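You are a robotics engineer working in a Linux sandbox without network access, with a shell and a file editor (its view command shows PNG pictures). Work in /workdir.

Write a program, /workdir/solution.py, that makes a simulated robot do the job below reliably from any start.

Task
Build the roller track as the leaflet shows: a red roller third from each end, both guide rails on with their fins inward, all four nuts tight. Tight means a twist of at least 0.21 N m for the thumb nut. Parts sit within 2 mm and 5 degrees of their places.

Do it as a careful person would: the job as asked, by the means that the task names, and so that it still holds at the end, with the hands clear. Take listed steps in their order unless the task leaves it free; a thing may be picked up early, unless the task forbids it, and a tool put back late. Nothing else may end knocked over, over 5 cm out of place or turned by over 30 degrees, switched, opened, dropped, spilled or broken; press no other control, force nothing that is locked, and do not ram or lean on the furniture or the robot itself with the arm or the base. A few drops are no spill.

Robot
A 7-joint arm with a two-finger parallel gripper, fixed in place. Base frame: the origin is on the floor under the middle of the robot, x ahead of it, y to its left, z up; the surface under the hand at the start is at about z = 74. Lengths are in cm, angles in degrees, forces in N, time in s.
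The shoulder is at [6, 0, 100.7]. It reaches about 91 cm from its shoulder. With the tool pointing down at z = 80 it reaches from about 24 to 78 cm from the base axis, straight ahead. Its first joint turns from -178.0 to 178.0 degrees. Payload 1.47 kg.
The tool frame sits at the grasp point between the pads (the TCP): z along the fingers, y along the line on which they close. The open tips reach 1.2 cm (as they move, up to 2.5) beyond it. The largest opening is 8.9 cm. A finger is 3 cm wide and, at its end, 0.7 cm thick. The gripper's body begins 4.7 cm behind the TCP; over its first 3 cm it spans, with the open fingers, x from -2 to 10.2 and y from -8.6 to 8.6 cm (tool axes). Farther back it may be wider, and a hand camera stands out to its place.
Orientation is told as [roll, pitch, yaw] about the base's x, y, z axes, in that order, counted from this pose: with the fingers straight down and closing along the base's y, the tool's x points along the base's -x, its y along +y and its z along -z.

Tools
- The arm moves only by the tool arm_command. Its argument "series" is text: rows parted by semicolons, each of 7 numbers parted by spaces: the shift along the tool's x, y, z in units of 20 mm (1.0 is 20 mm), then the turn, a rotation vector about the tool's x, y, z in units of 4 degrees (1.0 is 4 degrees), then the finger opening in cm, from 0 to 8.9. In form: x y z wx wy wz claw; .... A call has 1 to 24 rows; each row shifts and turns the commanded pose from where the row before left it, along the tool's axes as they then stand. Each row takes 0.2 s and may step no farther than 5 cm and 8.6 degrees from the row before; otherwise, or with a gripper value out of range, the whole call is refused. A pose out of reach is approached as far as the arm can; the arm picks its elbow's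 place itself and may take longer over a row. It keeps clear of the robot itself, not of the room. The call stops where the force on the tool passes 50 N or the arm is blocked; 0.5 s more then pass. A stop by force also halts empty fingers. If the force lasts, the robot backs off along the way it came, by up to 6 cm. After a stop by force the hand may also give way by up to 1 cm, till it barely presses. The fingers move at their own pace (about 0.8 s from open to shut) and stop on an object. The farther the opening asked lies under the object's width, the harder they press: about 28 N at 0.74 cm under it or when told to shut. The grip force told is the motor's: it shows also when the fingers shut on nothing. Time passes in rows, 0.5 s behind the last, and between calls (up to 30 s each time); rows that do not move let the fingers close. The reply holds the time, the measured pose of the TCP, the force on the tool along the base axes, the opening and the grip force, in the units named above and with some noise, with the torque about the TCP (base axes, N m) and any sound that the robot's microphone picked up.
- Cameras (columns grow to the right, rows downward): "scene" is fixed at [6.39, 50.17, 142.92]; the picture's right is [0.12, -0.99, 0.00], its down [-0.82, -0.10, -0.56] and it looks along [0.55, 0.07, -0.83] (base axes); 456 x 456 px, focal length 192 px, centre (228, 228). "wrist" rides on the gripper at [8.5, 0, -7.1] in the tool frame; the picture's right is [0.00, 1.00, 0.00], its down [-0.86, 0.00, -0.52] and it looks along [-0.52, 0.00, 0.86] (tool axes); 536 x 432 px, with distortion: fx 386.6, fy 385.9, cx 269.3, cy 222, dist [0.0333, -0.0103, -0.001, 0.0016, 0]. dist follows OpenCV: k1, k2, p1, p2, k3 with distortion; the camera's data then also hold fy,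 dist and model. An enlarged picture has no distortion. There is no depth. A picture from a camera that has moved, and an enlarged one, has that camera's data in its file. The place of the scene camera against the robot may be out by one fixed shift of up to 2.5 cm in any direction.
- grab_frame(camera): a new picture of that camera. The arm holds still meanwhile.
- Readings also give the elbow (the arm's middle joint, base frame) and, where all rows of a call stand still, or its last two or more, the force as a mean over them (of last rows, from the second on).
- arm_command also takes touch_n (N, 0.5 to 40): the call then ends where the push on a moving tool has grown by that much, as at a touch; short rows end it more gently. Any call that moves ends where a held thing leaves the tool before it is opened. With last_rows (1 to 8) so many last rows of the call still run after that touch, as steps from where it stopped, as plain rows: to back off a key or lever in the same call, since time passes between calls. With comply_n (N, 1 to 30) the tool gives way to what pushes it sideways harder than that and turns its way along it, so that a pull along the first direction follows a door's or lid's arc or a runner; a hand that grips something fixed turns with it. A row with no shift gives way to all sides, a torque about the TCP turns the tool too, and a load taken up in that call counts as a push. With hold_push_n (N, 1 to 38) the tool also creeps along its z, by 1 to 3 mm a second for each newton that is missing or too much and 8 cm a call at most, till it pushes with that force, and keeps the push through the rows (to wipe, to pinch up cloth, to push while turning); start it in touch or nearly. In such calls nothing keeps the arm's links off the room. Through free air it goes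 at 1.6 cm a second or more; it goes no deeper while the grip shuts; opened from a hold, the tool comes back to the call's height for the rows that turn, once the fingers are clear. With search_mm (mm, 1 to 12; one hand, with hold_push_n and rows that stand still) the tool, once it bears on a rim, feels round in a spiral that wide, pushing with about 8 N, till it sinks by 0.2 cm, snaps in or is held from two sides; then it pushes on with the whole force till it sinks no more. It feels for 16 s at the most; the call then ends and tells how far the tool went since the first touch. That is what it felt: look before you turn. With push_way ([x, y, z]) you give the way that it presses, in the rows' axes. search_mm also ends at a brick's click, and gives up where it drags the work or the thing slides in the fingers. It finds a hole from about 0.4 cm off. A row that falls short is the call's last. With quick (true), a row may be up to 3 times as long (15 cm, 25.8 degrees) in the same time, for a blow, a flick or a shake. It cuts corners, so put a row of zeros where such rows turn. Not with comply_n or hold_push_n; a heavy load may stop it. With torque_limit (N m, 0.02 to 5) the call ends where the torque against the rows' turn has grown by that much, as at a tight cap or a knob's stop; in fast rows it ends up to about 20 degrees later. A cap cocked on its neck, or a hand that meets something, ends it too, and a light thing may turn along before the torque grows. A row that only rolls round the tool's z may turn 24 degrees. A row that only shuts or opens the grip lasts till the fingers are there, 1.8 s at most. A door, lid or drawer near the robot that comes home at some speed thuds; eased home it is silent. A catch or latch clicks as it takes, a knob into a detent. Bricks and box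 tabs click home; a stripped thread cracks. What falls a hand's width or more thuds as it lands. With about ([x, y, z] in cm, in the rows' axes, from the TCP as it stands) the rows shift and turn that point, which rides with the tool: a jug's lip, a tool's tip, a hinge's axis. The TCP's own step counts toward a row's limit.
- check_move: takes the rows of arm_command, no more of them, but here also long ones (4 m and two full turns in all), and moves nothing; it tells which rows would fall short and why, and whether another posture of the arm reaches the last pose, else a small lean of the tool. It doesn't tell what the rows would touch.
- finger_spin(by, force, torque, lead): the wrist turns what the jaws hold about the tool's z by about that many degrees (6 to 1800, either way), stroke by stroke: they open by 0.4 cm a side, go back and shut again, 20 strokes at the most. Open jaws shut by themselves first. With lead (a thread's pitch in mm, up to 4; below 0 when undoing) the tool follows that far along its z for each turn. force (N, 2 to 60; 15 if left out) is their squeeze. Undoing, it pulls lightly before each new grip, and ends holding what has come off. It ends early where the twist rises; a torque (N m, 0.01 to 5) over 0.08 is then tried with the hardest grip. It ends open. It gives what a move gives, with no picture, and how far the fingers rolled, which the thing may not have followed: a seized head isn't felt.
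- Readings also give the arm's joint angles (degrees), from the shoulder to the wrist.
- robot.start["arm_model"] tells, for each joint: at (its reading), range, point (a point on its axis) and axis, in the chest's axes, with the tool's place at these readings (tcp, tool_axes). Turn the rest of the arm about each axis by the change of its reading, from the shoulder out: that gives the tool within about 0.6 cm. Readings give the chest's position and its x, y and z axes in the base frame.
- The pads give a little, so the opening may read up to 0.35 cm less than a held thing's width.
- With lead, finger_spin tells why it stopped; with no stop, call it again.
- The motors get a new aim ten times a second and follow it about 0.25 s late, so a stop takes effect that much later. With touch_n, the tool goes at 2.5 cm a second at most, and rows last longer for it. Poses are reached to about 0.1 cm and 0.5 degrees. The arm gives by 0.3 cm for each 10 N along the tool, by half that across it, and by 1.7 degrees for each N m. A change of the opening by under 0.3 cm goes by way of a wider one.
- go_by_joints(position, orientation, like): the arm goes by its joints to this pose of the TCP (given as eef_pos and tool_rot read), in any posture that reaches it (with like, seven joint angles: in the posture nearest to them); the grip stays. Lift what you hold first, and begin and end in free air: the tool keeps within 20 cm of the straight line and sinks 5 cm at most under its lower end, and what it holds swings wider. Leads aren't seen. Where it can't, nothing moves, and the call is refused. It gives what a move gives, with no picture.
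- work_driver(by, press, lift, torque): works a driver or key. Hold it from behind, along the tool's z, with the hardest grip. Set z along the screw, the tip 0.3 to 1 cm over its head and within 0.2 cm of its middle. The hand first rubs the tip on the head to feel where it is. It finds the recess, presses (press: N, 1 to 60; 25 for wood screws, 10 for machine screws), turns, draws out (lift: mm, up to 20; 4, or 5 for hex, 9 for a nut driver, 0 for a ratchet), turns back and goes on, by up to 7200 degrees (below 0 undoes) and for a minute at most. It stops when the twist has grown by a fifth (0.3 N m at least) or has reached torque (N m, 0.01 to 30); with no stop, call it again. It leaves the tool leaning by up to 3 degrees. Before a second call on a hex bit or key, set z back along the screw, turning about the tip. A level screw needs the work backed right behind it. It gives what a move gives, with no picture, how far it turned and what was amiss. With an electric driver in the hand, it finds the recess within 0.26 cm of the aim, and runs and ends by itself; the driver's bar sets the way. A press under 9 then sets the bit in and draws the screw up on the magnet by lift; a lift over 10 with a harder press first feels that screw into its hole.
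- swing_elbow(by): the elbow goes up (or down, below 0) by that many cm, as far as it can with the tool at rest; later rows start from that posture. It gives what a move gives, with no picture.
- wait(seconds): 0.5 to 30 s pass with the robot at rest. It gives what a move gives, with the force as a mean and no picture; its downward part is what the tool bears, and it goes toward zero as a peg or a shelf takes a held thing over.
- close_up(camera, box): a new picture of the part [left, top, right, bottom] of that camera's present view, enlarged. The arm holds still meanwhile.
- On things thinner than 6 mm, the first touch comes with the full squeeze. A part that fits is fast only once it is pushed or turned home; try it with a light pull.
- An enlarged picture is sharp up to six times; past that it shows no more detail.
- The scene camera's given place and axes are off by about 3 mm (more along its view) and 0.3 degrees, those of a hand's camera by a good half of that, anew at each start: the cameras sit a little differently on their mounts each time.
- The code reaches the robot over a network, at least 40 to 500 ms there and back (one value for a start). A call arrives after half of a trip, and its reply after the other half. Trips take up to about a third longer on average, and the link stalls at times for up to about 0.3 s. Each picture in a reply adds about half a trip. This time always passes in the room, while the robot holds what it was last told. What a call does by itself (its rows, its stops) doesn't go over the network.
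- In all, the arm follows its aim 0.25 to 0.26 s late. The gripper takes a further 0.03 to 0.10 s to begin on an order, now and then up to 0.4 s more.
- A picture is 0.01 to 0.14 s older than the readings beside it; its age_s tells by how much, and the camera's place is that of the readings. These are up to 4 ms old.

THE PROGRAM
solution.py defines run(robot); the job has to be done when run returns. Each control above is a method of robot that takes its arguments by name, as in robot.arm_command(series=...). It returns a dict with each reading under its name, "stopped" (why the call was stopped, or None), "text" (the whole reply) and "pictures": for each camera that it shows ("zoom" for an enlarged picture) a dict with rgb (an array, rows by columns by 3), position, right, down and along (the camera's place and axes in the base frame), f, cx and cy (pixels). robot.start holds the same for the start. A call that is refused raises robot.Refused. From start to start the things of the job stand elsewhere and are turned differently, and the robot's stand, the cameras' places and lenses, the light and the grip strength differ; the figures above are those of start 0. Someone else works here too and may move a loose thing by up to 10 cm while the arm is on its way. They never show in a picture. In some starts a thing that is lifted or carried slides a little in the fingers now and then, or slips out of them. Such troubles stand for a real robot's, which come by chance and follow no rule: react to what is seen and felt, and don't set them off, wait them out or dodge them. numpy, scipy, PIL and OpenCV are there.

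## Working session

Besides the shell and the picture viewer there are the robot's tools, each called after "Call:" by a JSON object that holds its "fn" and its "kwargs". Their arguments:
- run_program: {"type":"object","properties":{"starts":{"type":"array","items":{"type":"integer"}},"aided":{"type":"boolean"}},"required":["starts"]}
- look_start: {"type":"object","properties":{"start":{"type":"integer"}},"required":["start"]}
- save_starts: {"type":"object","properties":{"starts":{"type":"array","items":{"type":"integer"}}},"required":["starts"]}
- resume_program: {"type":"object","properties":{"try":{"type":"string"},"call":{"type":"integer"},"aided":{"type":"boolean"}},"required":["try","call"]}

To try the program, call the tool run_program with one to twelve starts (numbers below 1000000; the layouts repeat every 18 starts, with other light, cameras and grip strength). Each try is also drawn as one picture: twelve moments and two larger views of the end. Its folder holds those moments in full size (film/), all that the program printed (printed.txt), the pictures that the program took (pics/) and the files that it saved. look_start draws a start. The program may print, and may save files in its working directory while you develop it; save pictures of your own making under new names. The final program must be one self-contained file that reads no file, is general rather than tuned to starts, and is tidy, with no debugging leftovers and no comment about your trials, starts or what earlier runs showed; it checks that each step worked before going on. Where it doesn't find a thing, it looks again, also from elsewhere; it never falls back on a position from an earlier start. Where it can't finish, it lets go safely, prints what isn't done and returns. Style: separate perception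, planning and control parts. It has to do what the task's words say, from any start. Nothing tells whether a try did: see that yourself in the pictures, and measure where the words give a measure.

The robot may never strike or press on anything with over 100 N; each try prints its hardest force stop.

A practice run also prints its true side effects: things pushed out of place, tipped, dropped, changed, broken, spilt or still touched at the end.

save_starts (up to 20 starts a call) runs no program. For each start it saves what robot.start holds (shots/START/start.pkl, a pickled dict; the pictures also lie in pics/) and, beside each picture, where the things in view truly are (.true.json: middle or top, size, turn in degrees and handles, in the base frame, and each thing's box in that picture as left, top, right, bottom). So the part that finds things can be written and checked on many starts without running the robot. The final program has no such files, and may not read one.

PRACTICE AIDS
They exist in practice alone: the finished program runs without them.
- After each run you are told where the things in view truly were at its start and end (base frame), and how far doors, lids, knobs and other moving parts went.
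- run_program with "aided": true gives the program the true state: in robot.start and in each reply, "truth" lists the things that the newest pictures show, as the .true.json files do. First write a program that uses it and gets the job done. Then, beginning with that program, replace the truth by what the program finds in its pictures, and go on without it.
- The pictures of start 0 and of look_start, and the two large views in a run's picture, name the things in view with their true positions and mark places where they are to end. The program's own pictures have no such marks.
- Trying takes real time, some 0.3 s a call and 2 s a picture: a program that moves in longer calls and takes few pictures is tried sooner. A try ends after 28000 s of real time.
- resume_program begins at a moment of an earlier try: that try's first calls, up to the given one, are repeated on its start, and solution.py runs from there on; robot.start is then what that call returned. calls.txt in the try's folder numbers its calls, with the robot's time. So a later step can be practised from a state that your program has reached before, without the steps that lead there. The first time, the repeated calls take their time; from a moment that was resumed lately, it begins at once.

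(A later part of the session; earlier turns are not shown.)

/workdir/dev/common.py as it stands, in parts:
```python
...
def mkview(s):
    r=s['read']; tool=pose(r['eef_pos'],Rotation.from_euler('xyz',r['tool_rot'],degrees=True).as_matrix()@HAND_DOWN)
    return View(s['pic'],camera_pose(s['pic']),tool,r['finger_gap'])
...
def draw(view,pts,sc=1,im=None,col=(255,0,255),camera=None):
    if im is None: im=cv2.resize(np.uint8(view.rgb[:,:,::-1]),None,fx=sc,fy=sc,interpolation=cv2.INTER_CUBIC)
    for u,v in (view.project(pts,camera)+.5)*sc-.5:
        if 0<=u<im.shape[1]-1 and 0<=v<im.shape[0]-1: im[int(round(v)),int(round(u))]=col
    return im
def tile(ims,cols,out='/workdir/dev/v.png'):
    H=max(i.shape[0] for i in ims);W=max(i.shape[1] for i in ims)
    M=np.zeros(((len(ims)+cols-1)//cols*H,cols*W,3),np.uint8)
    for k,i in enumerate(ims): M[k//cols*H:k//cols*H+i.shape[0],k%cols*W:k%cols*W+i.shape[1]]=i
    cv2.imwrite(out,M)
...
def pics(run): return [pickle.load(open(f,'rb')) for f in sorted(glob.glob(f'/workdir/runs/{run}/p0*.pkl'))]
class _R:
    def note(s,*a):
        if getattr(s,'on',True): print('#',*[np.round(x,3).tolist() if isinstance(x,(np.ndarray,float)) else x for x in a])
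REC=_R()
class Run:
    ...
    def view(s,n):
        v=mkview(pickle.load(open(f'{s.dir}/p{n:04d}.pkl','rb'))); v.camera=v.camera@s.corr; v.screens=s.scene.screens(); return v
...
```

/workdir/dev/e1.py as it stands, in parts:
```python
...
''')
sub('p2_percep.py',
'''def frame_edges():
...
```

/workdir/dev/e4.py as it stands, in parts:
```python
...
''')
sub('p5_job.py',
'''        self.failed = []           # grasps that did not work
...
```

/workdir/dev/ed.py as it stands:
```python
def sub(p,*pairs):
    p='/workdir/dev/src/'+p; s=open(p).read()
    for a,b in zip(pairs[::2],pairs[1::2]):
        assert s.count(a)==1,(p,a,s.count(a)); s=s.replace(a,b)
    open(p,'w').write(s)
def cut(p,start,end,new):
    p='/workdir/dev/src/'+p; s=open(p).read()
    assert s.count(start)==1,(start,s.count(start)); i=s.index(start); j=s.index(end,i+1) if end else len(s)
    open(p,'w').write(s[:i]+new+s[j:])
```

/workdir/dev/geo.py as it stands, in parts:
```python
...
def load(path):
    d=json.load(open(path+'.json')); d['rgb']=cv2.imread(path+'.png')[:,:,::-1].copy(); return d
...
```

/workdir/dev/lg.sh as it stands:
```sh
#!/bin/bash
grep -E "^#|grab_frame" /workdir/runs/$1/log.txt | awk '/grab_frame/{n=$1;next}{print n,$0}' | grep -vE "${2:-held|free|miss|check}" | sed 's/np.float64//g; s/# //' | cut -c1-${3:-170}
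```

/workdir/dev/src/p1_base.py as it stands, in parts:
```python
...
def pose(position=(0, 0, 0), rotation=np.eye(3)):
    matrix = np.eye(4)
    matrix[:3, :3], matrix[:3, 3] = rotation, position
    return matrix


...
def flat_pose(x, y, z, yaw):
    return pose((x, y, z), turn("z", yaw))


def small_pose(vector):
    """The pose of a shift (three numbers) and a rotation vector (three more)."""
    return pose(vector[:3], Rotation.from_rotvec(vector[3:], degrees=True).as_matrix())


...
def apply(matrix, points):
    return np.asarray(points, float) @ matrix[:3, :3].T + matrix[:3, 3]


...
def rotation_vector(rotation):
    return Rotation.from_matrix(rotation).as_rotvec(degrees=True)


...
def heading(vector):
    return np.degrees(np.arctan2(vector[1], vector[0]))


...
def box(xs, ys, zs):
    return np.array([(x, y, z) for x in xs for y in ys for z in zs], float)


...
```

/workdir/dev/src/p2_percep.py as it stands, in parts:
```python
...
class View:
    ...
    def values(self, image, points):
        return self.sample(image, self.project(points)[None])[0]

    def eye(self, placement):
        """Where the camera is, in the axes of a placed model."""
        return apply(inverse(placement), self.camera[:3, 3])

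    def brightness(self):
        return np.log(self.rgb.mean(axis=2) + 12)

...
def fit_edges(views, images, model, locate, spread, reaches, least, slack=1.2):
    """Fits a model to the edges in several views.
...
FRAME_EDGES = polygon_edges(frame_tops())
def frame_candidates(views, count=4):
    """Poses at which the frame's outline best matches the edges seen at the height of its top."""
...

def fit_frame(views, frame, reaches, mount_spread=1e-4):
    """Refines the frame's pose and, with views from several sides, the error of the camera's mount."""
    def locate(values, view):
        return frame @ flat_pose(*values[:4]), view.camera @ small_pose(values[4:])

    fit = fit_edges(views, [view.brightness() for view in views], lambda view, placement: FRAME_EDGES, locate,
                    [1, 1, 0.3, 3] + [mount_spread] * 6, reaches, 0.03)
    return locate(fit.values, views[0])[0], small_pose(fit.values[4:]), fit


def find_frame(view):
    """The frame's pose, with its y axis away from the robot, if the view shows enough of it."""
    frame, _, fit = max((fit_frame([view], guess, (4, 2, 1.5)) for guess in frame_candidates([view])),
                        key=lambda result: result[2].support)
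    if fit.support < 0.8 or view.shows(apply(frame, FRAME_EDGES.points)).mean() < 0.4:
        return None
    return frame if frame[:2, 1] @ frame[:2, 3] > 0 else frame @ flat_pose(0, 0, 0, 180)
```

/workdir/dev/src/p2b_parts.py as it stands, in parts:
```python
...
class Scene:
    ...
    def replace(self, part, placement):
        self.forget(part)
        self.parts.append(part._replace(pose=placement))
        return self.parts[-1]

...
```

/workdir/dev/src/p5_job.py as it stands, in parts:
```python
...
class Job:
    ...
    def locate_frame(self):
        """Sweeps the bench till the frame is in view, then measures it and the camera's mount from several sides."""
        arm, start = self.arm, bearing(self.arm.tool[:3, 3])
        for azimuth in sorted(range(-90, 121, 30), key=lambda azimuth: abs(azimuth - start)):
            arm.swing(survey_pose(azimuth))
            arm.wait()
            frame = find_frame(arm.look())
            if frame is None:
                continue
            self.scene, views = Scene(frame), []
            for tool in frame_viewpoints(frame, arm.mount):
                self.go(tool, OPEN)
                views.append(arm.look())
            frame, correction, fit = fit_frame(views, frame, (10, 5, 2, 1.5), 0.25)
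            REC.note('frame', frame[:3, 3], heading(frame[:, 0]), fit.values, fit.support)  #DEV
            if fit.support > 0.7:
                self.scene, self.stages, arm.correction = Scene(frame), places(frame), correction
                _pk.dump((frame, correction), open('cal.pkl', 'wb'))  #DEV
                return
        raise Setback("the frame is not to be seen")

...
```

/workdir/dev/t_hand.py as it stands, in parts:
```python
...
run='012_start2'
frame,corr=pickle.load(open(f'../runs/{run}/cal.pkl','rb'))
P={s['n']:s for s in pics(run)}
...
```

View /workdir/runs/020_start21/film.png

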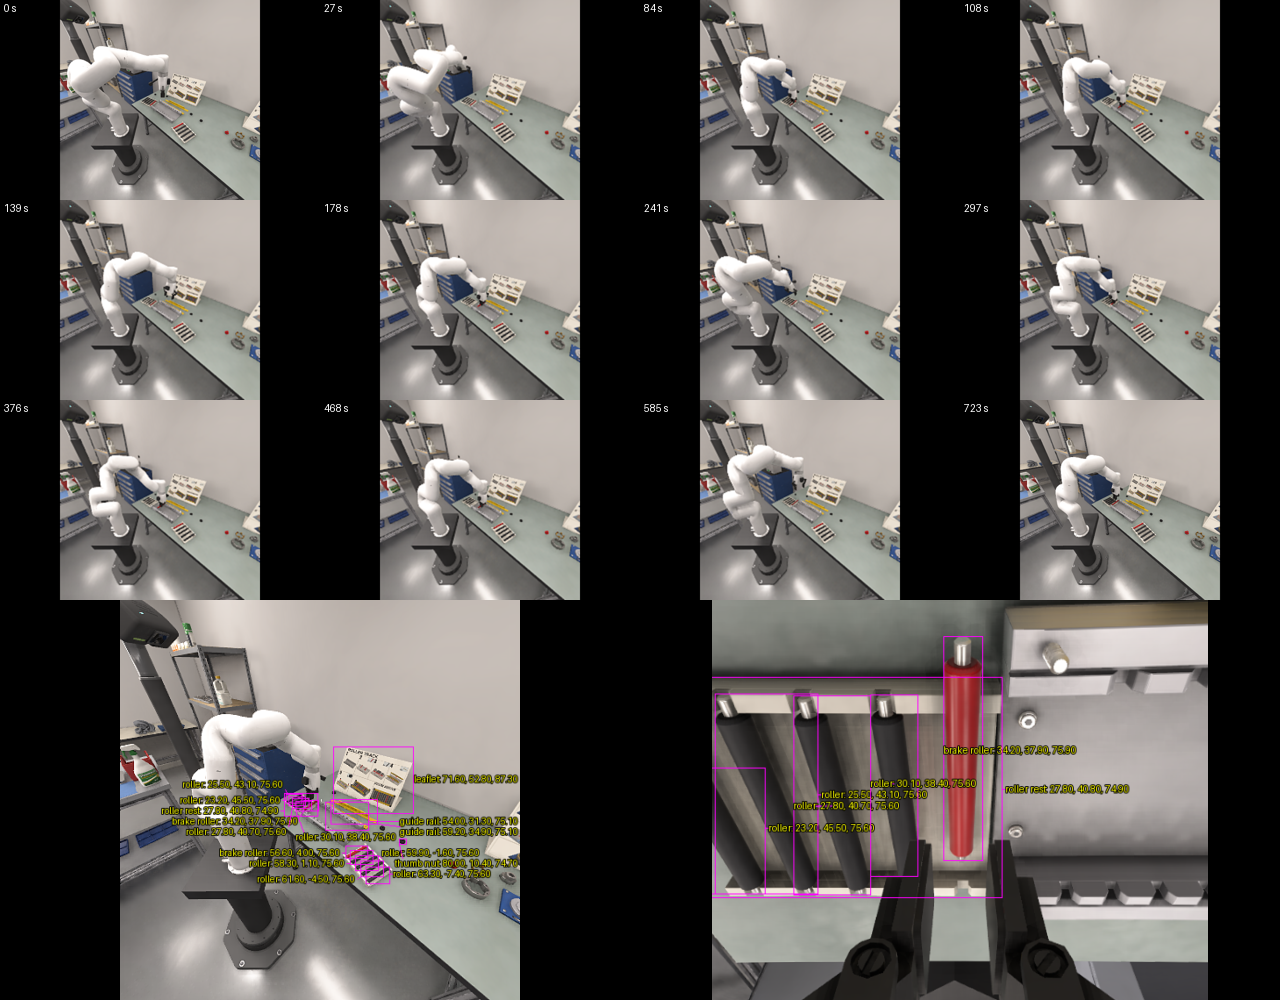

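```bash
cd /workdir/dev; grep -H "^# frame" ../runs/*/log.txt | sed 's#../runs/##; s#/log.txt:##' | cut -c1-170; cat > t14.py <<'E'
from common import *
run='020_start21'
P={s['n']:s for s in pics(run)[:6]}
v0=mkview(P[3]); vs=[mkview(P[n]) for n in (5,7,9,11,13)]
f=find_frame(v0); print(f[:3,3],heading(f[:3,0]))
for g in frame_candidates([v0]):
    a,_,fit=fit_frame([v0],g,(4,2,1.5)); print(g[:3,3],heading(g[:3,0]),a[:3,3],heading(a[:3,0]),fit.support)
a,c,fit=fit_frame(vs,f,(10,5,2,1.5),0.25); print(a[:3,3],fit)
ims=[draw(v,apply(a,FRAME_EDGES.points),1,camera=v.camera@c) for v in vs]+[draw(v0,apply(f,FRAME_EDGES.points),1)]
tile(ims,3)
E
python3 t14.py
```

```text
013_start2# frame [44.766, -4.977, 73.977] -90.066 [0.09, -0.025, -0.502, -0.164, 0.044, 0.082, 0.444, 0.041, 0.024, 0.125] 0.976 0.301
014_start0# frame [38.736, 38.828, 73.973] -44.94 [0.039, -0.03, -0.223, 0.153, -0.098, 0.063, 0.185, 0.071, 0.139, -0.16] 0.974
014_start1# frame [42.234, 35.193, 74.03] -44.932 [0.073, -0.035, 0.09, 0.123, 0.04, 0.078, -0.075, -0.025, 0.045, -0.138] 0.968
014_start5# frame [28.138, 42.221, 73.964] -45.059 [0.231, 0.128, -0.356, -0.14, 0.25, -0.112, 0.403, -0.071, 0.003, 0.127] 0.96
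014_start7# frame [49.247, 35.2, 74.045] -44.858 [0.202, -0.105, 0.1, 0.103, 0.055, 0.222, -0.031, 0.086, 0.088, -0.077] 0.979
015_start0# frame [38.718, 38.839, 74.023] -44.976 [0.018, -0.043, -0.171, 0.122, -0.084, 0.075, 0.142, 0.074, 0.093, -0.139] 0.962
015_start1# frame [42.238, 35.23, 74.029] -45.055 [0.081, -0.013, 0.084, 0.019, 0.071, 0.022, -0.103, -0.053, -0.032, -0.032] 0.952
015_start5# frame [28.132, 42.216, 73.968] -44.929 [0.231, 0.12, -0.352, -0.01, 0.209, -0.105, 0.412, -0.09, 0.072, 0.007] 0.951
015_start7# frame [49.238, 35.201, 74.068] -44.876 [0.18, -0.06, 0.118, 0.09, 0.049, 0.256, -0.055, 0.127, 0.102, -0.054] 0.967
016_start0# frame [38.723, 38.833, 74.005] -44.979 [0.026, -0.035, -0.191, 0.113, -0.083, 0.066, 0.154, 0.065, 0.096, -0.13] 0.96
016_start1# frame [42.221, 35.212, 73.987] -44.903 [0.055, -0.066, 0.053, 0.151, 0.048, 0.039, -0.038, -0.014, 0.009, -0.177] 0.961
016_start17# frame [45.779, 38.76, 74.033] -45.08 [-0.154, -0.107, -0.004, -0.291, 0.033, 0.114, 0.011, -0.071, -0.08, 0.256] 0.928
016_start9# frame [38.812, 31.656, 74.012] -44.993 [-0.036, -0.226, -0.22, -0.006, 0.041, 0.1, 0.143, -0.191, -0.154, 0.024] 0.962
017_start15# frame [54.868, -5.024, 74.025] -89.928 [0.086, 0.152, 0.27, -0.053, 0.064, -0.114, -0.235, 0.071, -0.081, 0.041] 0.966
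017_start2# frame [44.774, -4.971, 74.037] -89.964 [0.089, -0.024, -0.474, -0.057, 0.022, 0.079, 0.385, 0.035, 0.061, 0.037] 0.96
017_start3# frame [45.757, 24.587, 74.033] -44.965 [-0.027, -0.168, -0.077, -0.002, 0.075, 0.08, -0.075, -0.066, 0.087, 0.025] 0.944
017_start8# frame [42.198, 35.235, 73.996] -45.01 [0.021, -0.166, -0.192, 0.048, 0.015, 0.147, 0.204, -0.016, 0.016, -0.033] 0.965
018_start12# frame [45.827, 31.63, 73.982] -44.956 [0.104, -0.05, 0.229, -0.013, 0.129, -0.184, -0.202, -0.224, 0.008, 0.027] 0.957
018_start2# frame [44.765, -4.965, 73.982] -90.103 [0.084, -0.049, -0.523, -0.21, 0.037, 0.057, 0.43, 0.032, 0.021, 0.156] 0.967
018_start6# frame [49.767, -0.028, 74.013] -89.927 [0.193, -0.402, 0.066, 0.288, 0.007, 0.335, -0.084, -0.056, 0.197, -0.308] 0.968
018_start7# frame [49.25, 35.215, 74.012] -45.039 [0.144, -0.09, 0.059, -0.076, 0.077, 0.175, -0.0, 0.065, 0.041, 0.087] 0.962
020_start21# frame [45.632, 24.655, 73.322] -46.747 [-0.07, -0.255, -0.164, -1.516, 0.417, -0.085, 0.288, -0.233, -0.657, 1.318] 0.76
020_start25# frame [49.256, 35.222, 74.029] -44.992 [0.066, 0.083, 0.301, 0.065, -0.083, -0.024, -0.279, 0.136, 0.104, 0.01] 0.962
020_start31# frame [42.223, 28.214, 73.957] -45.025 [0.109, -0.095, 0.11, -0.076, -0.112, 0.015, -0.082, -0.056, 0.207, 0.085] 0.949
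020_start33# frame [54.837, -5.021, 74.084] -90.033 [-0.002, -0.123, 0.225, -0.19, -0.01, 0.045, -0.297, -0.128, 0.061, 0.189] 0.934
[45.86198608 24.78486346 73.48567298] -45.23112848564319
[45.93721207 24.84322288 74.        ] 135.0 [45.86198608 24.78486346 73.48567298] 134.76887151435685 0.9841772151898734
[45.93721207 24.84322288 74.        ] 133.5 [45.86192272 24.78492216 73.48564092] 134.76877307219004 0.9841772151898734
[44.13721207 26.44322288 74.        ] 136.5 [44.05396657 26.60932329 73.48640157] 134.7833675778962 0.871319520174482
[52.93721207 17.44322288 74.        ] 132.0 [53.19792025 17.39157257 73.49665389] 134.76700938222342 0.6985981308411215
[45.63203956 24.65467525 73.32166766] Fit(values=array([-0.06951195, -0.25493619, -0.16400532, -1.51605372,  0.41650715, -0.08454105,  0.28843295, -0.23287212, -0.65746361,  1.3176651 ]), found=np.int64(2616), support=np.float64(0.7602441150828247))
```

View /workdir/dev/v.png

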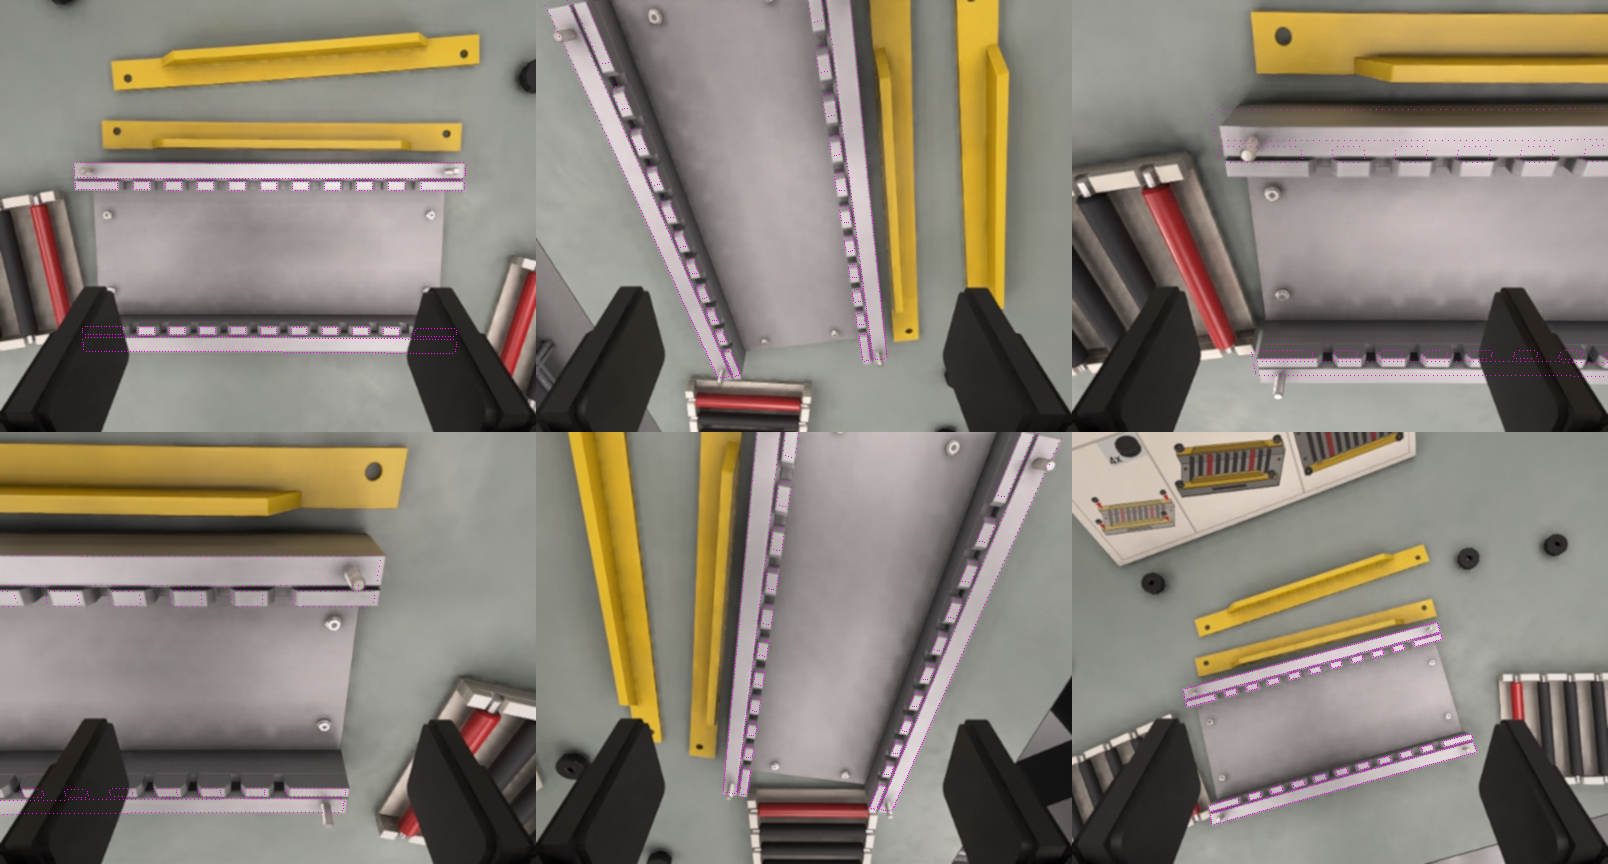

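```bash
cd /workdir/dev; python3 - <<'E'
exec(open('ed.py').read())
cut('p2_percep.py','def fit_frame(','def find_frame(','''def fit_frame(views, frame, reaches, correction=np.eye(4), mount_spread=1e-4):
    """Refines the frame's pose and, with views from several sides, the correction of the camera's mount."""
    def locate(values, view):
        return frame @ flat_pose(*values[:4]), view.camera @ correction @ small_pose(values[4:])

    fit = fit_edges(views, [view.brightness() for view in views], lambda view, placement: FRAME_EDGES, locate,
                    [1, 1, 0.3, 3] + [mount_spread] * 6, reaches, 0.03)
    return locate(fit.values, views[0])[0], correction @ small_pose(fit.values[4:]), fit


def measure_frame(views, frame):
    """The frame's pose and the mount's correction, if all views agree on them.

    The views are taken in from the farthest to the nearest, where a small error can match the wrong edge.
    """
    views, correction = sorted(views, key=lambda view: -np.linalg.norm(view.eye(frame))), np.eye(4)
    for count in range(2, len(views) + 1):
        frame, correction, _ = fit_frame(views[:count], frame, (6, 3, 1.5), correction, 0.25)
    frame, correction, fit = fit_frame(views, frame, (2, 1.5), correction, 0.25)
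    supports = [fit_edges([view], [view.brightness()], lambda view, placement: FRAME_EDGES,
                          lambda values, view: (frame, view.camera @ correction), [1], (1.5,), 0.03).support for view in views]
    REC.note('frame', frame[:3, 3], heading(frame[:, 0]), correction[:3, 3], rotation_vector(correction[:3, :3]), fit.support, np.array(supports))  #DEV
    return (frame, correction) if min(supports) > 0.7 else None


''')
E
cat > t15.py <<'E'
from common import *
import re,os
rng=np.random.default_rng(1)
runs=sys.argv[1].split(',')
for run in runs:
    L=open(f'../runs/{run}/log.txt').read().split('# frame')[0]
    ns=[int(x) for x in re.findall(r'^(\d+) grab_frame',L,re.M)][-6:]
    def views(err):
        vs=[mkview(pickle.load(open(f'../runs/{run}/p{n:04d}.pkl','rb'))) for n in ns]
        for v in vs: v.camera=v.camera@err
        return vs
    vs=views(np.eye(4)); REC.on=True; t=time.time(); f0=find_frame(vs[0]); t1=time.time(); print(run,end=' ')
    f,c=measure_frame(vs[1:],f0); print('   time',round(t1-t,1),round(time.time()-t1,1))
    REC.on=False; out=[]
    for k in range(int(sys.argv[2])):
        e=rng.normal(0,0.32,6); vs=views(c@small_pose(e)); g0=find_frame(vs[0])
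        r=None if g0 is None else measure_frame(vs[1:],g0)
        out.append('nofind' if g0 is None else 'NONE' if r is None else round(float(np.abs(apply(r[0],box((-15,15),(-7,7),(3,)))-apply(f,box((-15,15),(-7,7),(3,)))).max()),2))
    print('   ',out,flush=True)
E
python3 t15.py 020_start21,020_start33,016_start17 6 > o0.txt 2>&1 & python3 t15.py 020_start31,018_start6,015_start5 6 > o1.txt 2>&1; wait; cat o0.txt o1.txt
```

```text
020_start21 # frame [45.809, 24.581, 74.03] -44.966 [0.025, -0.087, -0.52] [-0.231, 0.155, -0.285] 0.941 [0.965, 0.943, 0.93, 0.894, 0.96]
   time 0.6 0.6
    ['NONE', 0.0, 0.0, 0.0, 0.0, 'NONE']
020_start33 # frame [54.837, -5.021, 74.084] -90.034 [-0.01, 0.046, -0.298] [-0.127, 0.061, 0.19] 0.933 [0.976, 0.972, 0.941, 0.826, 0.866]
   time 0.5 0.8
    [0.0, 0.0, 'NONE', 0.0, 0.0, 'NONE']
016_start17 # frame [45.78, 38.759, 74.033] -45.081 [0.034, 0.115, 0.011] [-0.071, -0.083, 0.257] 0.928 [0.943, 0.92, 0.975, 0.906, 0.835]
   time 0.5 0.6
    [0.0, 0.0, 'NONE', 'NONE', 0.0, 0.0]
020_start31 # frame [42.223, 28.214, 73.958] -45.025 [-0.113, 0.015, -0.082] [-0.056, 0.208, 0.085] 0.949 [0.973, 0.938, 0.94, 0.94, 0.958]
   time 0.6 0.6
    ['NONE', 0.0, 0.0, 0.0, 'NONE', 0.0]
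018_start6 # frame [49.767, -0.028, 74.014] -89.926 [0.006, 0.336, -0.084] [-0.055, 0.199, -0.309] 0.968 [0.986, 0.975, 0.982, 0.917, 0.941]
   time 0.4 0.7
    [0.0, 0.0, 'NONE', 0.0, 0.0, 0.0]
015_start5 # frame [28.132, 42.215, 73.966] -44.929 [0.21, -0.107, 0.414] [-0.092, 0.071, 0.006] 0.951 [0.976, 0.937, 0.974, 0.933, 0.904]
   time 0.4 0.7
    [0.0, 0.0, 0.0, 0.0, 0.0, 0.0]
```

```bash
cd /workdir/dev; python3 - <<'E'
exec(open('ed.py').read())
cut('p2_percep.py','def measure_frame(','def find_frame(','''def measure_frame(views, rough):
    """The frame's pose and the mount's correction, if there are such that suit all the views.

    The frame has many parallel edges, which a near view can mistake, so the views are taken in from the farthest on.
    """
    views = sorted(views, key=lambda view: -np.linalg.norm(view.eye(rough)))
    for shift in sorted(box(*[(0, -0.4, 0.4)] * 3), key=np.linalg.norm):
        frame, correction = rough, pose(shift)
        for count in range(1, len(views) + 1):
            frame, correction, _ = fit_frame(views[:count], frame, (6, 3, 1.5), correction, 0.25 if count > 1 else 1e-4)
        frame, correction, _ = fit_frame(views, frame, (2, 1.5), correction, 0.25)
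        supports = [fit_frame([view], frame, (1.5,), correction)[2] for view in views]
        REC.note('frame', frame[:3, 3], heading(frame[:, 0]), correction[:3, 3], rotation_vector(correction[:3, :3]), np.array([f.support for f in supports]), np.array([np.abs(f.values[:3]).max() for f in supports]))  #DEV
        if all(fit.support > 0.7 and np.abs(fit.values[:2]).max() < 0.1 for fit in supports):
            return frame, correction
    return None


''')
E
python3 t15.py 020_start21,020_start33,016_start17 14 > o0.txt 2>&1 & python3 t15.py 020_start31,018_start6,015_start5 14 > o1.txt 2>&1; wait; cat o0.txt o1.txt
```

```text
020_start21 # frame [45.809, 24.581, 74.03] -44.966 [0.025, -0.087, -0.52] [-0.231, 0.155, -0.285] [0.969, 0.967, 0.967, 0.871, 0.963] [0.019, 0.029, 0.038, 0.027, 0.013]
   time 0.5 0.9
    [0.0, 0.0, 0.0, 0.0, 0.0, 0.0, 0.0, 0.0, 0.0, 0.0, 0.0, 0.0, 0.0, 0.0]
020_start33 # frame [54.837, -5.021, 74.084] -90.034 [-0.01, 0.046, -0.298] [-0.127, 0.061, 0.19] [0.976, 0.976, 0.964, 0.805, 0.861] [0.016, 0.008, 0.022, 0.02, 0.01]
   time 0.5 0.7
    [0.0, 0.0, 0.0, 0.0, 0.0, 0.0, 0.0, 0.0, 0.0, 0.0, 0.0, 0.0, 0.0, 0.0]
016_start17 # frame [45.78, 38.759, 74.034] -45.081 [0.034, 0.115, 0.01] [-0.07, -0.082, 0.257] [0.943, 0.92, 0.967, 0.908, 0.878] [0.038, 0.032, 0.026, 0.014, 0.033]
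   time 0.6 0.8
    [0.0, 0.0, 0.0, 0.0, 0.0, 0.0, 0.0, 0.0, 0.0, 0.0, 0.0, 0.0, 0.0, 0.0]
020_start31 # frame [42.223, 28.214, 73.958] -45.025 [-0.113, 0.015, -0.082] [-0.056, 0.208, 0.085] [0.973, 0.966, 0.973, 0.933, 0.958] [0.009, 0.021, 0.042, 0.032, 0.019]
   time 0.5 0.9
    [0.0, 0.0, 0.0, 0.0, 0.0, 0.0, 0.0, 0.0, 0.0, 0.0, 0.0, 0.0, 0.0, 0.0]
018_start6 # frame [49.767, -0.028, 74.014] -89.926 [0.006, 0.336, -0.084] [-0.055, 0.198, -0.309] [0.988, 0.975, 0.982, 0.915, 0.951] [0.019, 0.009, 0.041, 0.03, 0.016]
   time 0.4 0.7
    [0.0, 0.0, 0.0, 0.0, 0.0, 0.0, 0.46, 0.0, 0.0, 0.0, 0.0, 0.0, 0.0, 0.0]
015_start5 # frame [28.132, 42.215, 73.966] -44.929 [0.21, -0.107, 0.414] [-0.092, 0.071, 0.006] [0.978, 0.947, 0.968, 0.933, 0.906] [0.006, 0.016, 0.014, 0.003, 0.006]
   time 0.6 0.7
    [0.0, 0.0, 0.0, 0.0, 0.0, 0.0, 0.0, 0.0, 0.0, 0.0, 0.0, 0.0, 0.0, 0.0]
```

```bash
cd /workdir/dev; python3 - <<'E'
exec(open('ed.py').read())
cut('p2_percep.py','def measure_frame(','def find_frame(','''def measure_frame(views, rough):
    """The frame's pose and the mount's correction that suit all the views best, with their fit.

    The frame has many parallel edges, which a near view can mistake, so the views are taken in from the farthest on.
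    """
    views = sorted(views, key=lambda view: -np.linalg.norm(view.eye(rough)))

    def refine(shift):
        frame, correction = rough, pose(shift)
        for count in range(1, len(views) + 1):
            frame, correction, _ = fit_frame(views[:count], frame, (6, 3, 1.5), correction, 0.25 if count > 1 else 1e-4)
        return fit_frame(views, frame, (2, 1.5), correction, 0.25)

    return max(map(refine, [(0, 0, 0), *box(*[(-0.3, 0.3)] * 3)]), key=lambda result: result[2].support)


''')
sub('p5_job.py','''fit_frame(views, frame, (10, 5, 2, 1.5), 0.25)
            REC.note('frame', frame[:3, 3], heading(frame[:, 0]), fit.values, fit.support)  #DEV
            if fit.support > 0.7:''','''measure_frame(views, frame)
            REC.note('frame', frame[:3, 3], heading(frame[:, 0]), correction[:3, 3], rotation_vector(correction[:3, :3]), fit.support)  #DEV
            if fit.support > 0.82:''')
s=open('t15.py').read()
s=s.replace("f,c=measure_frame(vs[1:],f0); print('   time'","f,c,ft=measure_frame(vs[1:],f0); print(ft.support,'   time'").replace("'NONE' if r is None","('NONE',r[2].support) if r[2].support<0.82")
open('t15.py','w').write(s)
E
python3 t15.py 020_start21,020_start33,016_start17 14 > o0.txt 2>&1 & python3 t15.py 020_start31,018_start6,015_start5 14 > o1.txt 2>&1; wait; cat o0.txt o1.txt
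```

```text
020_start21 0.9405452436194895    time 0.5 5.5
    [0.0, 0.0, 0.0, 0.0, 0.0, 0.0, 0.0, 0.0, 0.0, 0.0, 0.0, 0.0, 0.0, 0.0]
020_start33 0.9336219336219336    time 0.5 5.5
    [0.0, 0.0, 0.0, 0.0, 0.0, 0.0, ('NONE', np.float64(0.40729398663697103)), 0.0, 0.0, 0.0, 0.0, 0.0, 0.0, 0.0]
016_start17 0.9282185411217669    time 0.7 6.4
    [0.0, 0.0, 0.0, 0.0, 0.0, ('NONE', np.float64(0.6002923976608188)), 0.0, 0.0, 0.0, 0.0, 0.0, 0.0, 0.0, 0.0]
020_start31 0.9494365790234036    time 0.5 5.7
    [0.0, 0.0, 0.0, 0.0, 0.0, 0.0, 0.0, 0.0, 0.0, 0.0, 0.0, 0.0, 0.0, 0.0]
018_start6 0.9683047397499273    time 0.4 5.4
    [0.0, 0.0, 0.0, 0.0, 0.0, 0.0, 0.0, 0.0, 0.0, 0.0, 0.0, 0.0, 0.0, 0.0]
015_start5 0.9511627906976744    time 0.4 6.0
    [0.0, 0.0, 0.0, 0.0, 0.0, ('NONE', np.float64(0.6313922553946202)), 0.0, 0.0, 0.0, 0.0, 0.0, 0.0, 0.0, 0.0]
```

```bash
cd /workdir/dev; ./lg.sh 020_start33 'xxx' 200 | head -70
```

```text
16 frame [54.837, -5.021, 74.084] -90.033 [-0.002, -0.123, 0.225, -0.19, -0.01, 0.045, -0.297, -0.128, 0.061, 0.189] 0.934
24 leaflet [94.507, 5.352, 74.084] [('rail', [66.0, -8.0, 74.1], 0.83), ('rail', [70.3, -7.2, 74.1], 0.81), ('red roller', [45.2, 15.2, 75.7], 1.0), ('black roller', [44.9, 18.5, 75.7], 1.0), ('black 
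24 ===== red roller in slot 3 0
26 hint [45.189, 15.237, 75.684] 1.0 [([45.2, 15.2, 75.7], 0.99)]
28 refit [45.245, 15.211, 75.412] tilt 1.163 dev 0.387
33 refit [45.29, 15.217, 75.734] tilt 0.065 dev 0.057
33 grasp [45.287, 15.218, 77.584] tw -17.994 lean 0.0 1.9 1.099 None
33 DROP red roller 5 11 [-15.737, -6.237, 6.94]
33 SETBACK the part slipped out of the fingers
33 ===== red roller in slot 3 1
52 outlined [11.896, -5.792, 0.831] 0.326 1.627 score 0.7288184 sup 0.371 dev 0.497 [False, False, False, False]
52 outlined [14.035, -5.126, 2.338] 7.068 15.688 score 0.72795993 sup 0.447 dev 0.301 [False, False, False, False]
52 outlined [-1.233, 6.094, 3.716] 0.033 0.141 score 0.71235275 sup 0.713 dev 0.609 [False, False, False, False]
52 outlined [-16.727, -6.499, 0.693] 98.135 0.682 score 0.64015377 sup 0.55 dev 0.344 [False, False, False, True]
54 hint [50.659, 7.598, 74.762] 1.0 [([48.2, 12.4, 75.7], 0.92)]
56 hint [48.197, 12.418, 75.684] 0.922 [([48.1, 12.6, 75.7], 0.93)]
58 refit [48.053, 12.528, 74.292] tilt 2.467 dev 1.635
63 refit [48.24, 12.563, 74.791] tilt 0.032 dev 0.896
63 grasp [51.208, 12.995, 76.714] tw -7.747 lean 0.032 2.4 3.604 None
63 SETBACK the fingers met something on the way down
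63 ===== red roller in slot 3 2
78 outlined [14.024, -5.217, 2.217] 6.258 15.689 score 0.7293683 sup 0.434 dev 0.257 [False, False, False, False]
78 outlined [12.047, -5.835, 0.575] 0.989 0.368 score 0.7265837 sup 0.406 dev 0.74 [False, False, False, False]
78 outlined [1.284, 6.098, 3.647] -0.118 1.24 score 0.72367525 sup 0.577 dev 0.783 [False, False, False, False]
78 outlined [-13.406, -5.25, 2.156] 172.875 14.265 score 0.6395873 sup 0.339 dev 0.288 [False, False, False, False]
80 hint [48.24, 12.563, 74.791] 0.934 [([48.1, 12.6, 75.7], 0.93)]
82 refit [48.065, 12.547, 74.343] tilt 2.298 dev 1.567
87 refit [48.246, 12.558, 74.81] tilt 0.021 dev 0.875
87 grasp [51.215, 12.991, 76.714] tw -7.733 lean 0.021 2.4 5.604 None
87 SETBACK the fingers met something on the way down
87 ===== red roller in slot 3 3
103 outlined [-13.123, -6.172, 0.129] 0.027 1.331 score 0.70797455 sup 0.434 dev 1.247 [False, True, False, True]
103 outlined [-1.212, 6.097, 3.697] -0.029 0.144 score 0.69081783 sup 0.728 dev 0.631 [False, False, False, False]
103 outlined [13.987, -5.165, 2.261] 6.351 15.375 score 0.67292774 sup 0.454 dev 0.216 [False, False, False, False]
103 outlined [-13.386, -5.316, 2.129] 174.773 15.359 score 0.6605356 sup 0.305 dev 0.252 [False, False, False, False]
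105 hint [44.245, -26.18, 75.684] 1.0 [([44.1, -26.2, 75.7], 0.98)]
107 refit [44.173, -26.299, 75.974] tilt 0.131 dev 0.303
107 grasp [44.14, -26.318, 77.584] tw 62.724 lean 0.0 1.9 1.494 None
113 held red roller [-0.062, 0.024, 1.927] was [-0.07, 0.0, 1.927] sup 1.0
113    free [-0.039, 0.025, 1.869] rot [0.0, 0.115, -0.022] sup 1.0 dev 0.073
113 miss [[-5.726, 0.004, 1.43], [5.574, -0.009, 1.41]]
113 height -0.01 [[-5.682, -0.043, -0.01], [5.618, -0.056, -0.01]]
121 check red roller in slot 3 1 sup 0.996 off [0.065, 0.052, 0.266] True
121 ===== red roller in slot 8 0
123 hint [48.246, 12.558, 74.81] 0.929 [([48.1, 12.6, 75.7], 0.93)]
125 refit [47.987, 12.528, 74.208] tilt 2.963 dev 1.768
130 refit [48.232, 12.561, 74.819] tilt 0.032 dev 0.867
130 grasp [51.2, 12.994, 76.721] tw -7.753 lean 0.032 2.4 7.604 None
130 SETBACK the fingers met something on the way down
130 ===== red roller in slot 8 1
145 outlined [11.735, -5.844, 0.801] 1.633 0.562 score 0.73150146 sup 0.459 dev 0.539 [False, False, False, False]
145 outlined [-8.994, -4.961, 3.069] 2.217 18.607 score 0.6961882 sup 0.485 dev 0.86 [False, False, False, False]
145 outlined [13.917, -5.24, 2.193] 4.962 16.141 score 0.6595742 sup 0.451 dev 0.224 [False, False, False, False]
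145 outlined [-16.679, -6.848, 0.635] 98.184 0.982 score 0.6484835 sup 0.538 dev 0.209 [False, False, False, True]
147 hint [48.232, 12.561, 74.819] 0.929 [([48.1, 12.6, 75.7], 0.94)]
149 refit [48.192, 12.577, 74.638] tilt 0.162 dev 1.061
154 refit [48.222, 12.57, 74.822] tilt 0.006 dev 0.863
154 grasp [51.191, 13.001, 76.721] tw -7.782 lean 0.006 2.4 9.604 None
154 SETBACK the fingers met something on the way down
154 ===== red roller in slot 8 2
169 outlined [11.489, -5.572, 1.187] 0.86 1.083 score 0.7266314 sup 0.362 dev 0.209 [False, False, False, False]
169 outlined [13.979, -5.256, 2.196] 6.099 15.112 score 0.7036282 sup 0.45 dev 0.217 [False, False, False, False]
169 outlined [-8.961, -5.002, 3.057] 2.127 18.398 score 0.6826915 sup 0.494 dev 0.902 [False, False, False, False]
169 outlined [-1.334, -5.152, 2.851] 177.178 18.038 score 0.6713057 sup 0.408 dev 0.352 [False, False, False, False]
171 hint [48.222, 12.57, 74.822] 0.936 [([48.6, 12.7, 75.7], 0.93)]
173 refit [47.985, 12.519, 74.175] tilt 3.469 dev 1.851
178 refit [48.237, 12.554, 74.809] tilt 0.016 dev 0.876
178 grasp [51.207, 12.986, 76.714] tw -7.741 lean 0.016 2.4 11.604 None
178 SETBACK the fingers met something on the way down
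178 ===== red roller in slot 8 3
```

View /workdir/runs/020_start33/film.png

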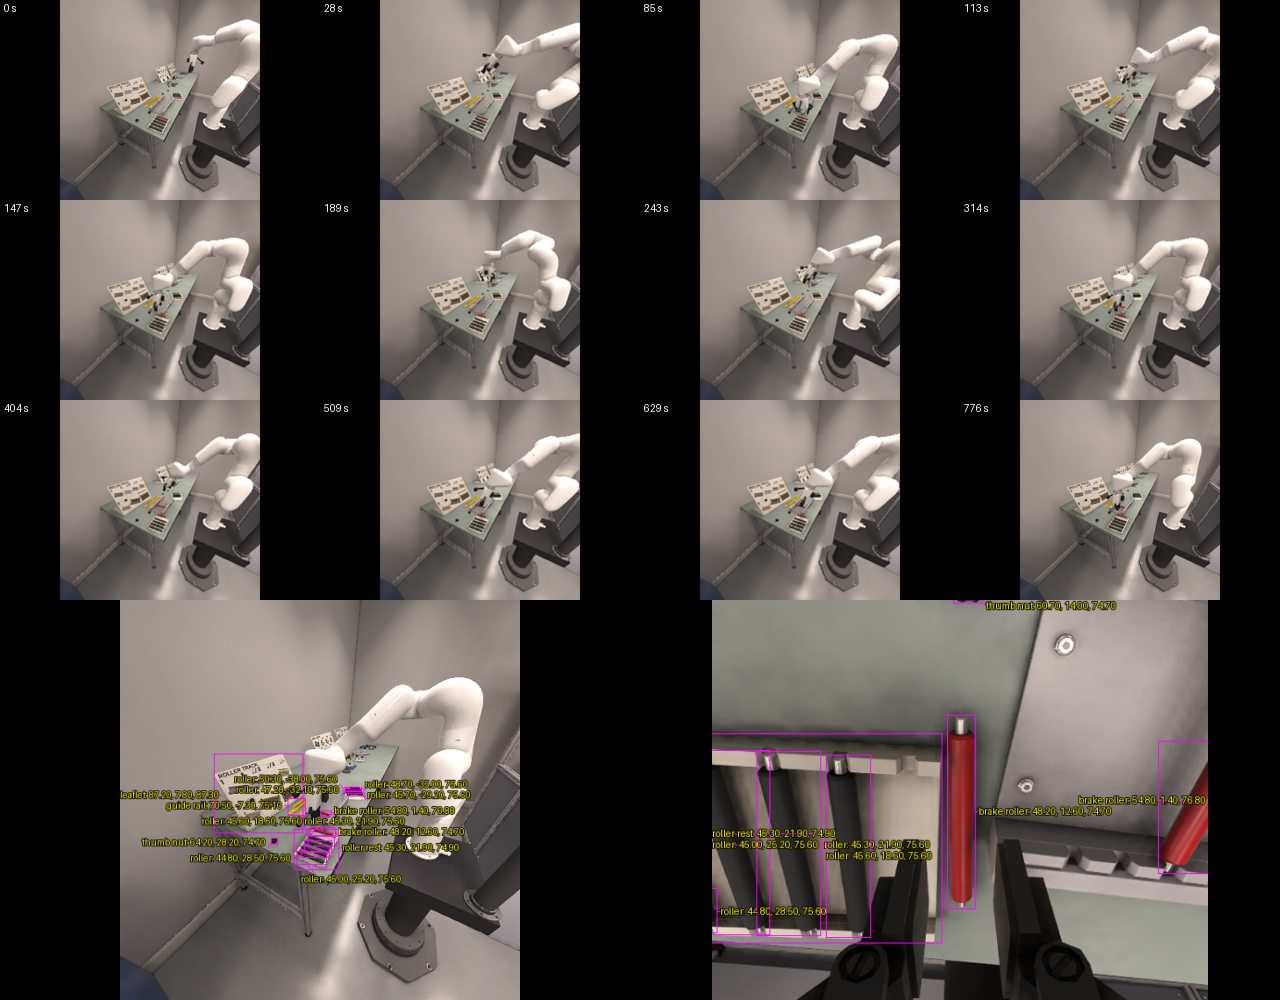

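```bash
cd /workdir/dev; ./lg.sh 020_start31 'held|free|miss|check|outlined|height' 200 | tail -62 | head -48; grep -n "grab_frame" ../runs/020_start31/log.txt | tail -90 | awk '{print $1}' | cut -d: -f2 | tr '\n' ' '
```

```text
227 refit [28.725, 40.936, 74.489] tilt 1.412 dev 1.208
232 refit [28.743, 40.972, 74.639] tilt 0.095 dev 0.928
232 grasp [28.746, 40.974, 76.59] tw -21.714 lean 0.095 2.4 2.129 None
232 SETBACK the fingers met something on the way down
232 ===== black roller in slot 1 2
247 covering [-3.12, 0.0, 3.963] 0.0 -7.0
249 hint [28.808, 40.855, 75.557] 0.746 [([28.6, 41.0, 75.6], 0.87)]
251 refit [28.705, 40.967, 74.548] tilt 0.66 dev 1.074
256 refit [28.721, 40.974, 74.591] tilt 0.124 dev 0.979
256 grasp [31.047, 42.875, 76.591] tw -20.436 lean 0.124 2.4 3.626 None
269 ===== black roller in slot 10 0
271 hint [60.796, -1.43, 75.557] 0.928 [([60.8, -1.4, 75.6], 0.93)]
273 refit [60.772, -1.423, 75.466] tilt 0.973 dev 0.187
273 grasp [60.783, -1.415, 77.457] tw 32.845 lean 0.0 2.4 0.067 None
273 DROP black roller 9 14 [21.029, -3.441, 4.61]
273 SETBACK the part slipped out of the fingers
273 ===== black roller in slot 10 1
295 covering [-2.86, 0.0, 3.9] 0.0 -5.5
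297 hint [54.151, 10.949, 75.557] 0.9 [([54.2, 11.1, 75.6], 1.0)]
299 refit [54.176, 11.074, 75.871] tilt 7.937 dev 1.095
304 refit [54.174, 11.082, 75.871] tilt 7.712 dev 1.074
304 grasp [53.979, 10.918, 77.754] tw 26.909 lean 7.712 2.4 0.045 None
319 ===== near guide rail 0
321 hint [57.678, 40.193, 73.957] 0.81 [([57.5, 40.1, 74.0], 0.99), ([53.5, 35.9, 74.0], 0.9)]
323 refit [57.697, 40.133, 74.615] tilt 5.081 dev 1.0
328 refit [57.604, 40.061, 74.103] tilt 2.941 dev 0.153
328 grasp [64.052, 35.204, 77.157] tw -76.047 lean 0.0 1.9 0.357 None
328 DROP rail 6 16 [1.802, 11.635, 6.986]
328 SETBACK the part slipped out of the fingers
328 ===== near guide rail 1
340 hint [48.722, 32.748, 73.957] 1.0 [([51.6, 34.8, 74.9], 0.78)]
342 hint [51.572, 34.828, 74.939] 0.784 []
346 hint [51.457, 34.957, 74.961] 0.766 []
362 hint [51.416, 34.866, 74.248] 0.613 [([51.6, 34.8, 75.0], 0.7)]
362 refit [51.567, 34.844, 74.993] tilt 134.598 dev 2.807
367 refit [51.543, 34.834, 74.968] tilt 133.813 dev 2.735
367 drag [50.81, 34.098, 78.551] [0.708, 0.706, 0.0]
375 hint [52.252, 35.54, 74.968] 0.699 []
393 hint [52.487, 35.804, 74.412] 0.6 []
399 SETBACK no loose rail is to be seen
399 ===== near guide rail 2
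403 hint [52.47, 35.802, 75.46] 0.409 []
421 hint [52.509, 35.831, 74.486] 0.573 []
427 SETBACK no loose rail is to be seen
427 ===== near guide rail 3
431 hint [52.426, 35.824, 75.5] 0.404 []
449 hint [52.497, 35.853, 74.431] 0.625 []
455 SETBACK no loose rail is to be seen
385 387 389 391 393 395 397 399 401 403 405 407 409 411 413 415 417 419 421 423 425 427 429 431 433 435 437 439 441 443 445 447 449 451 453 455 457 459 461 463 465 467 469 471 473 475 477 479 481 483 485 487 489 491 493 495 497 499 501 503 505 507 509 511 513 515 517 519 521 523 525 527 529 531 533 535 537 539 541 543 545 547 549 551 553 555 557 559 561 563 
```

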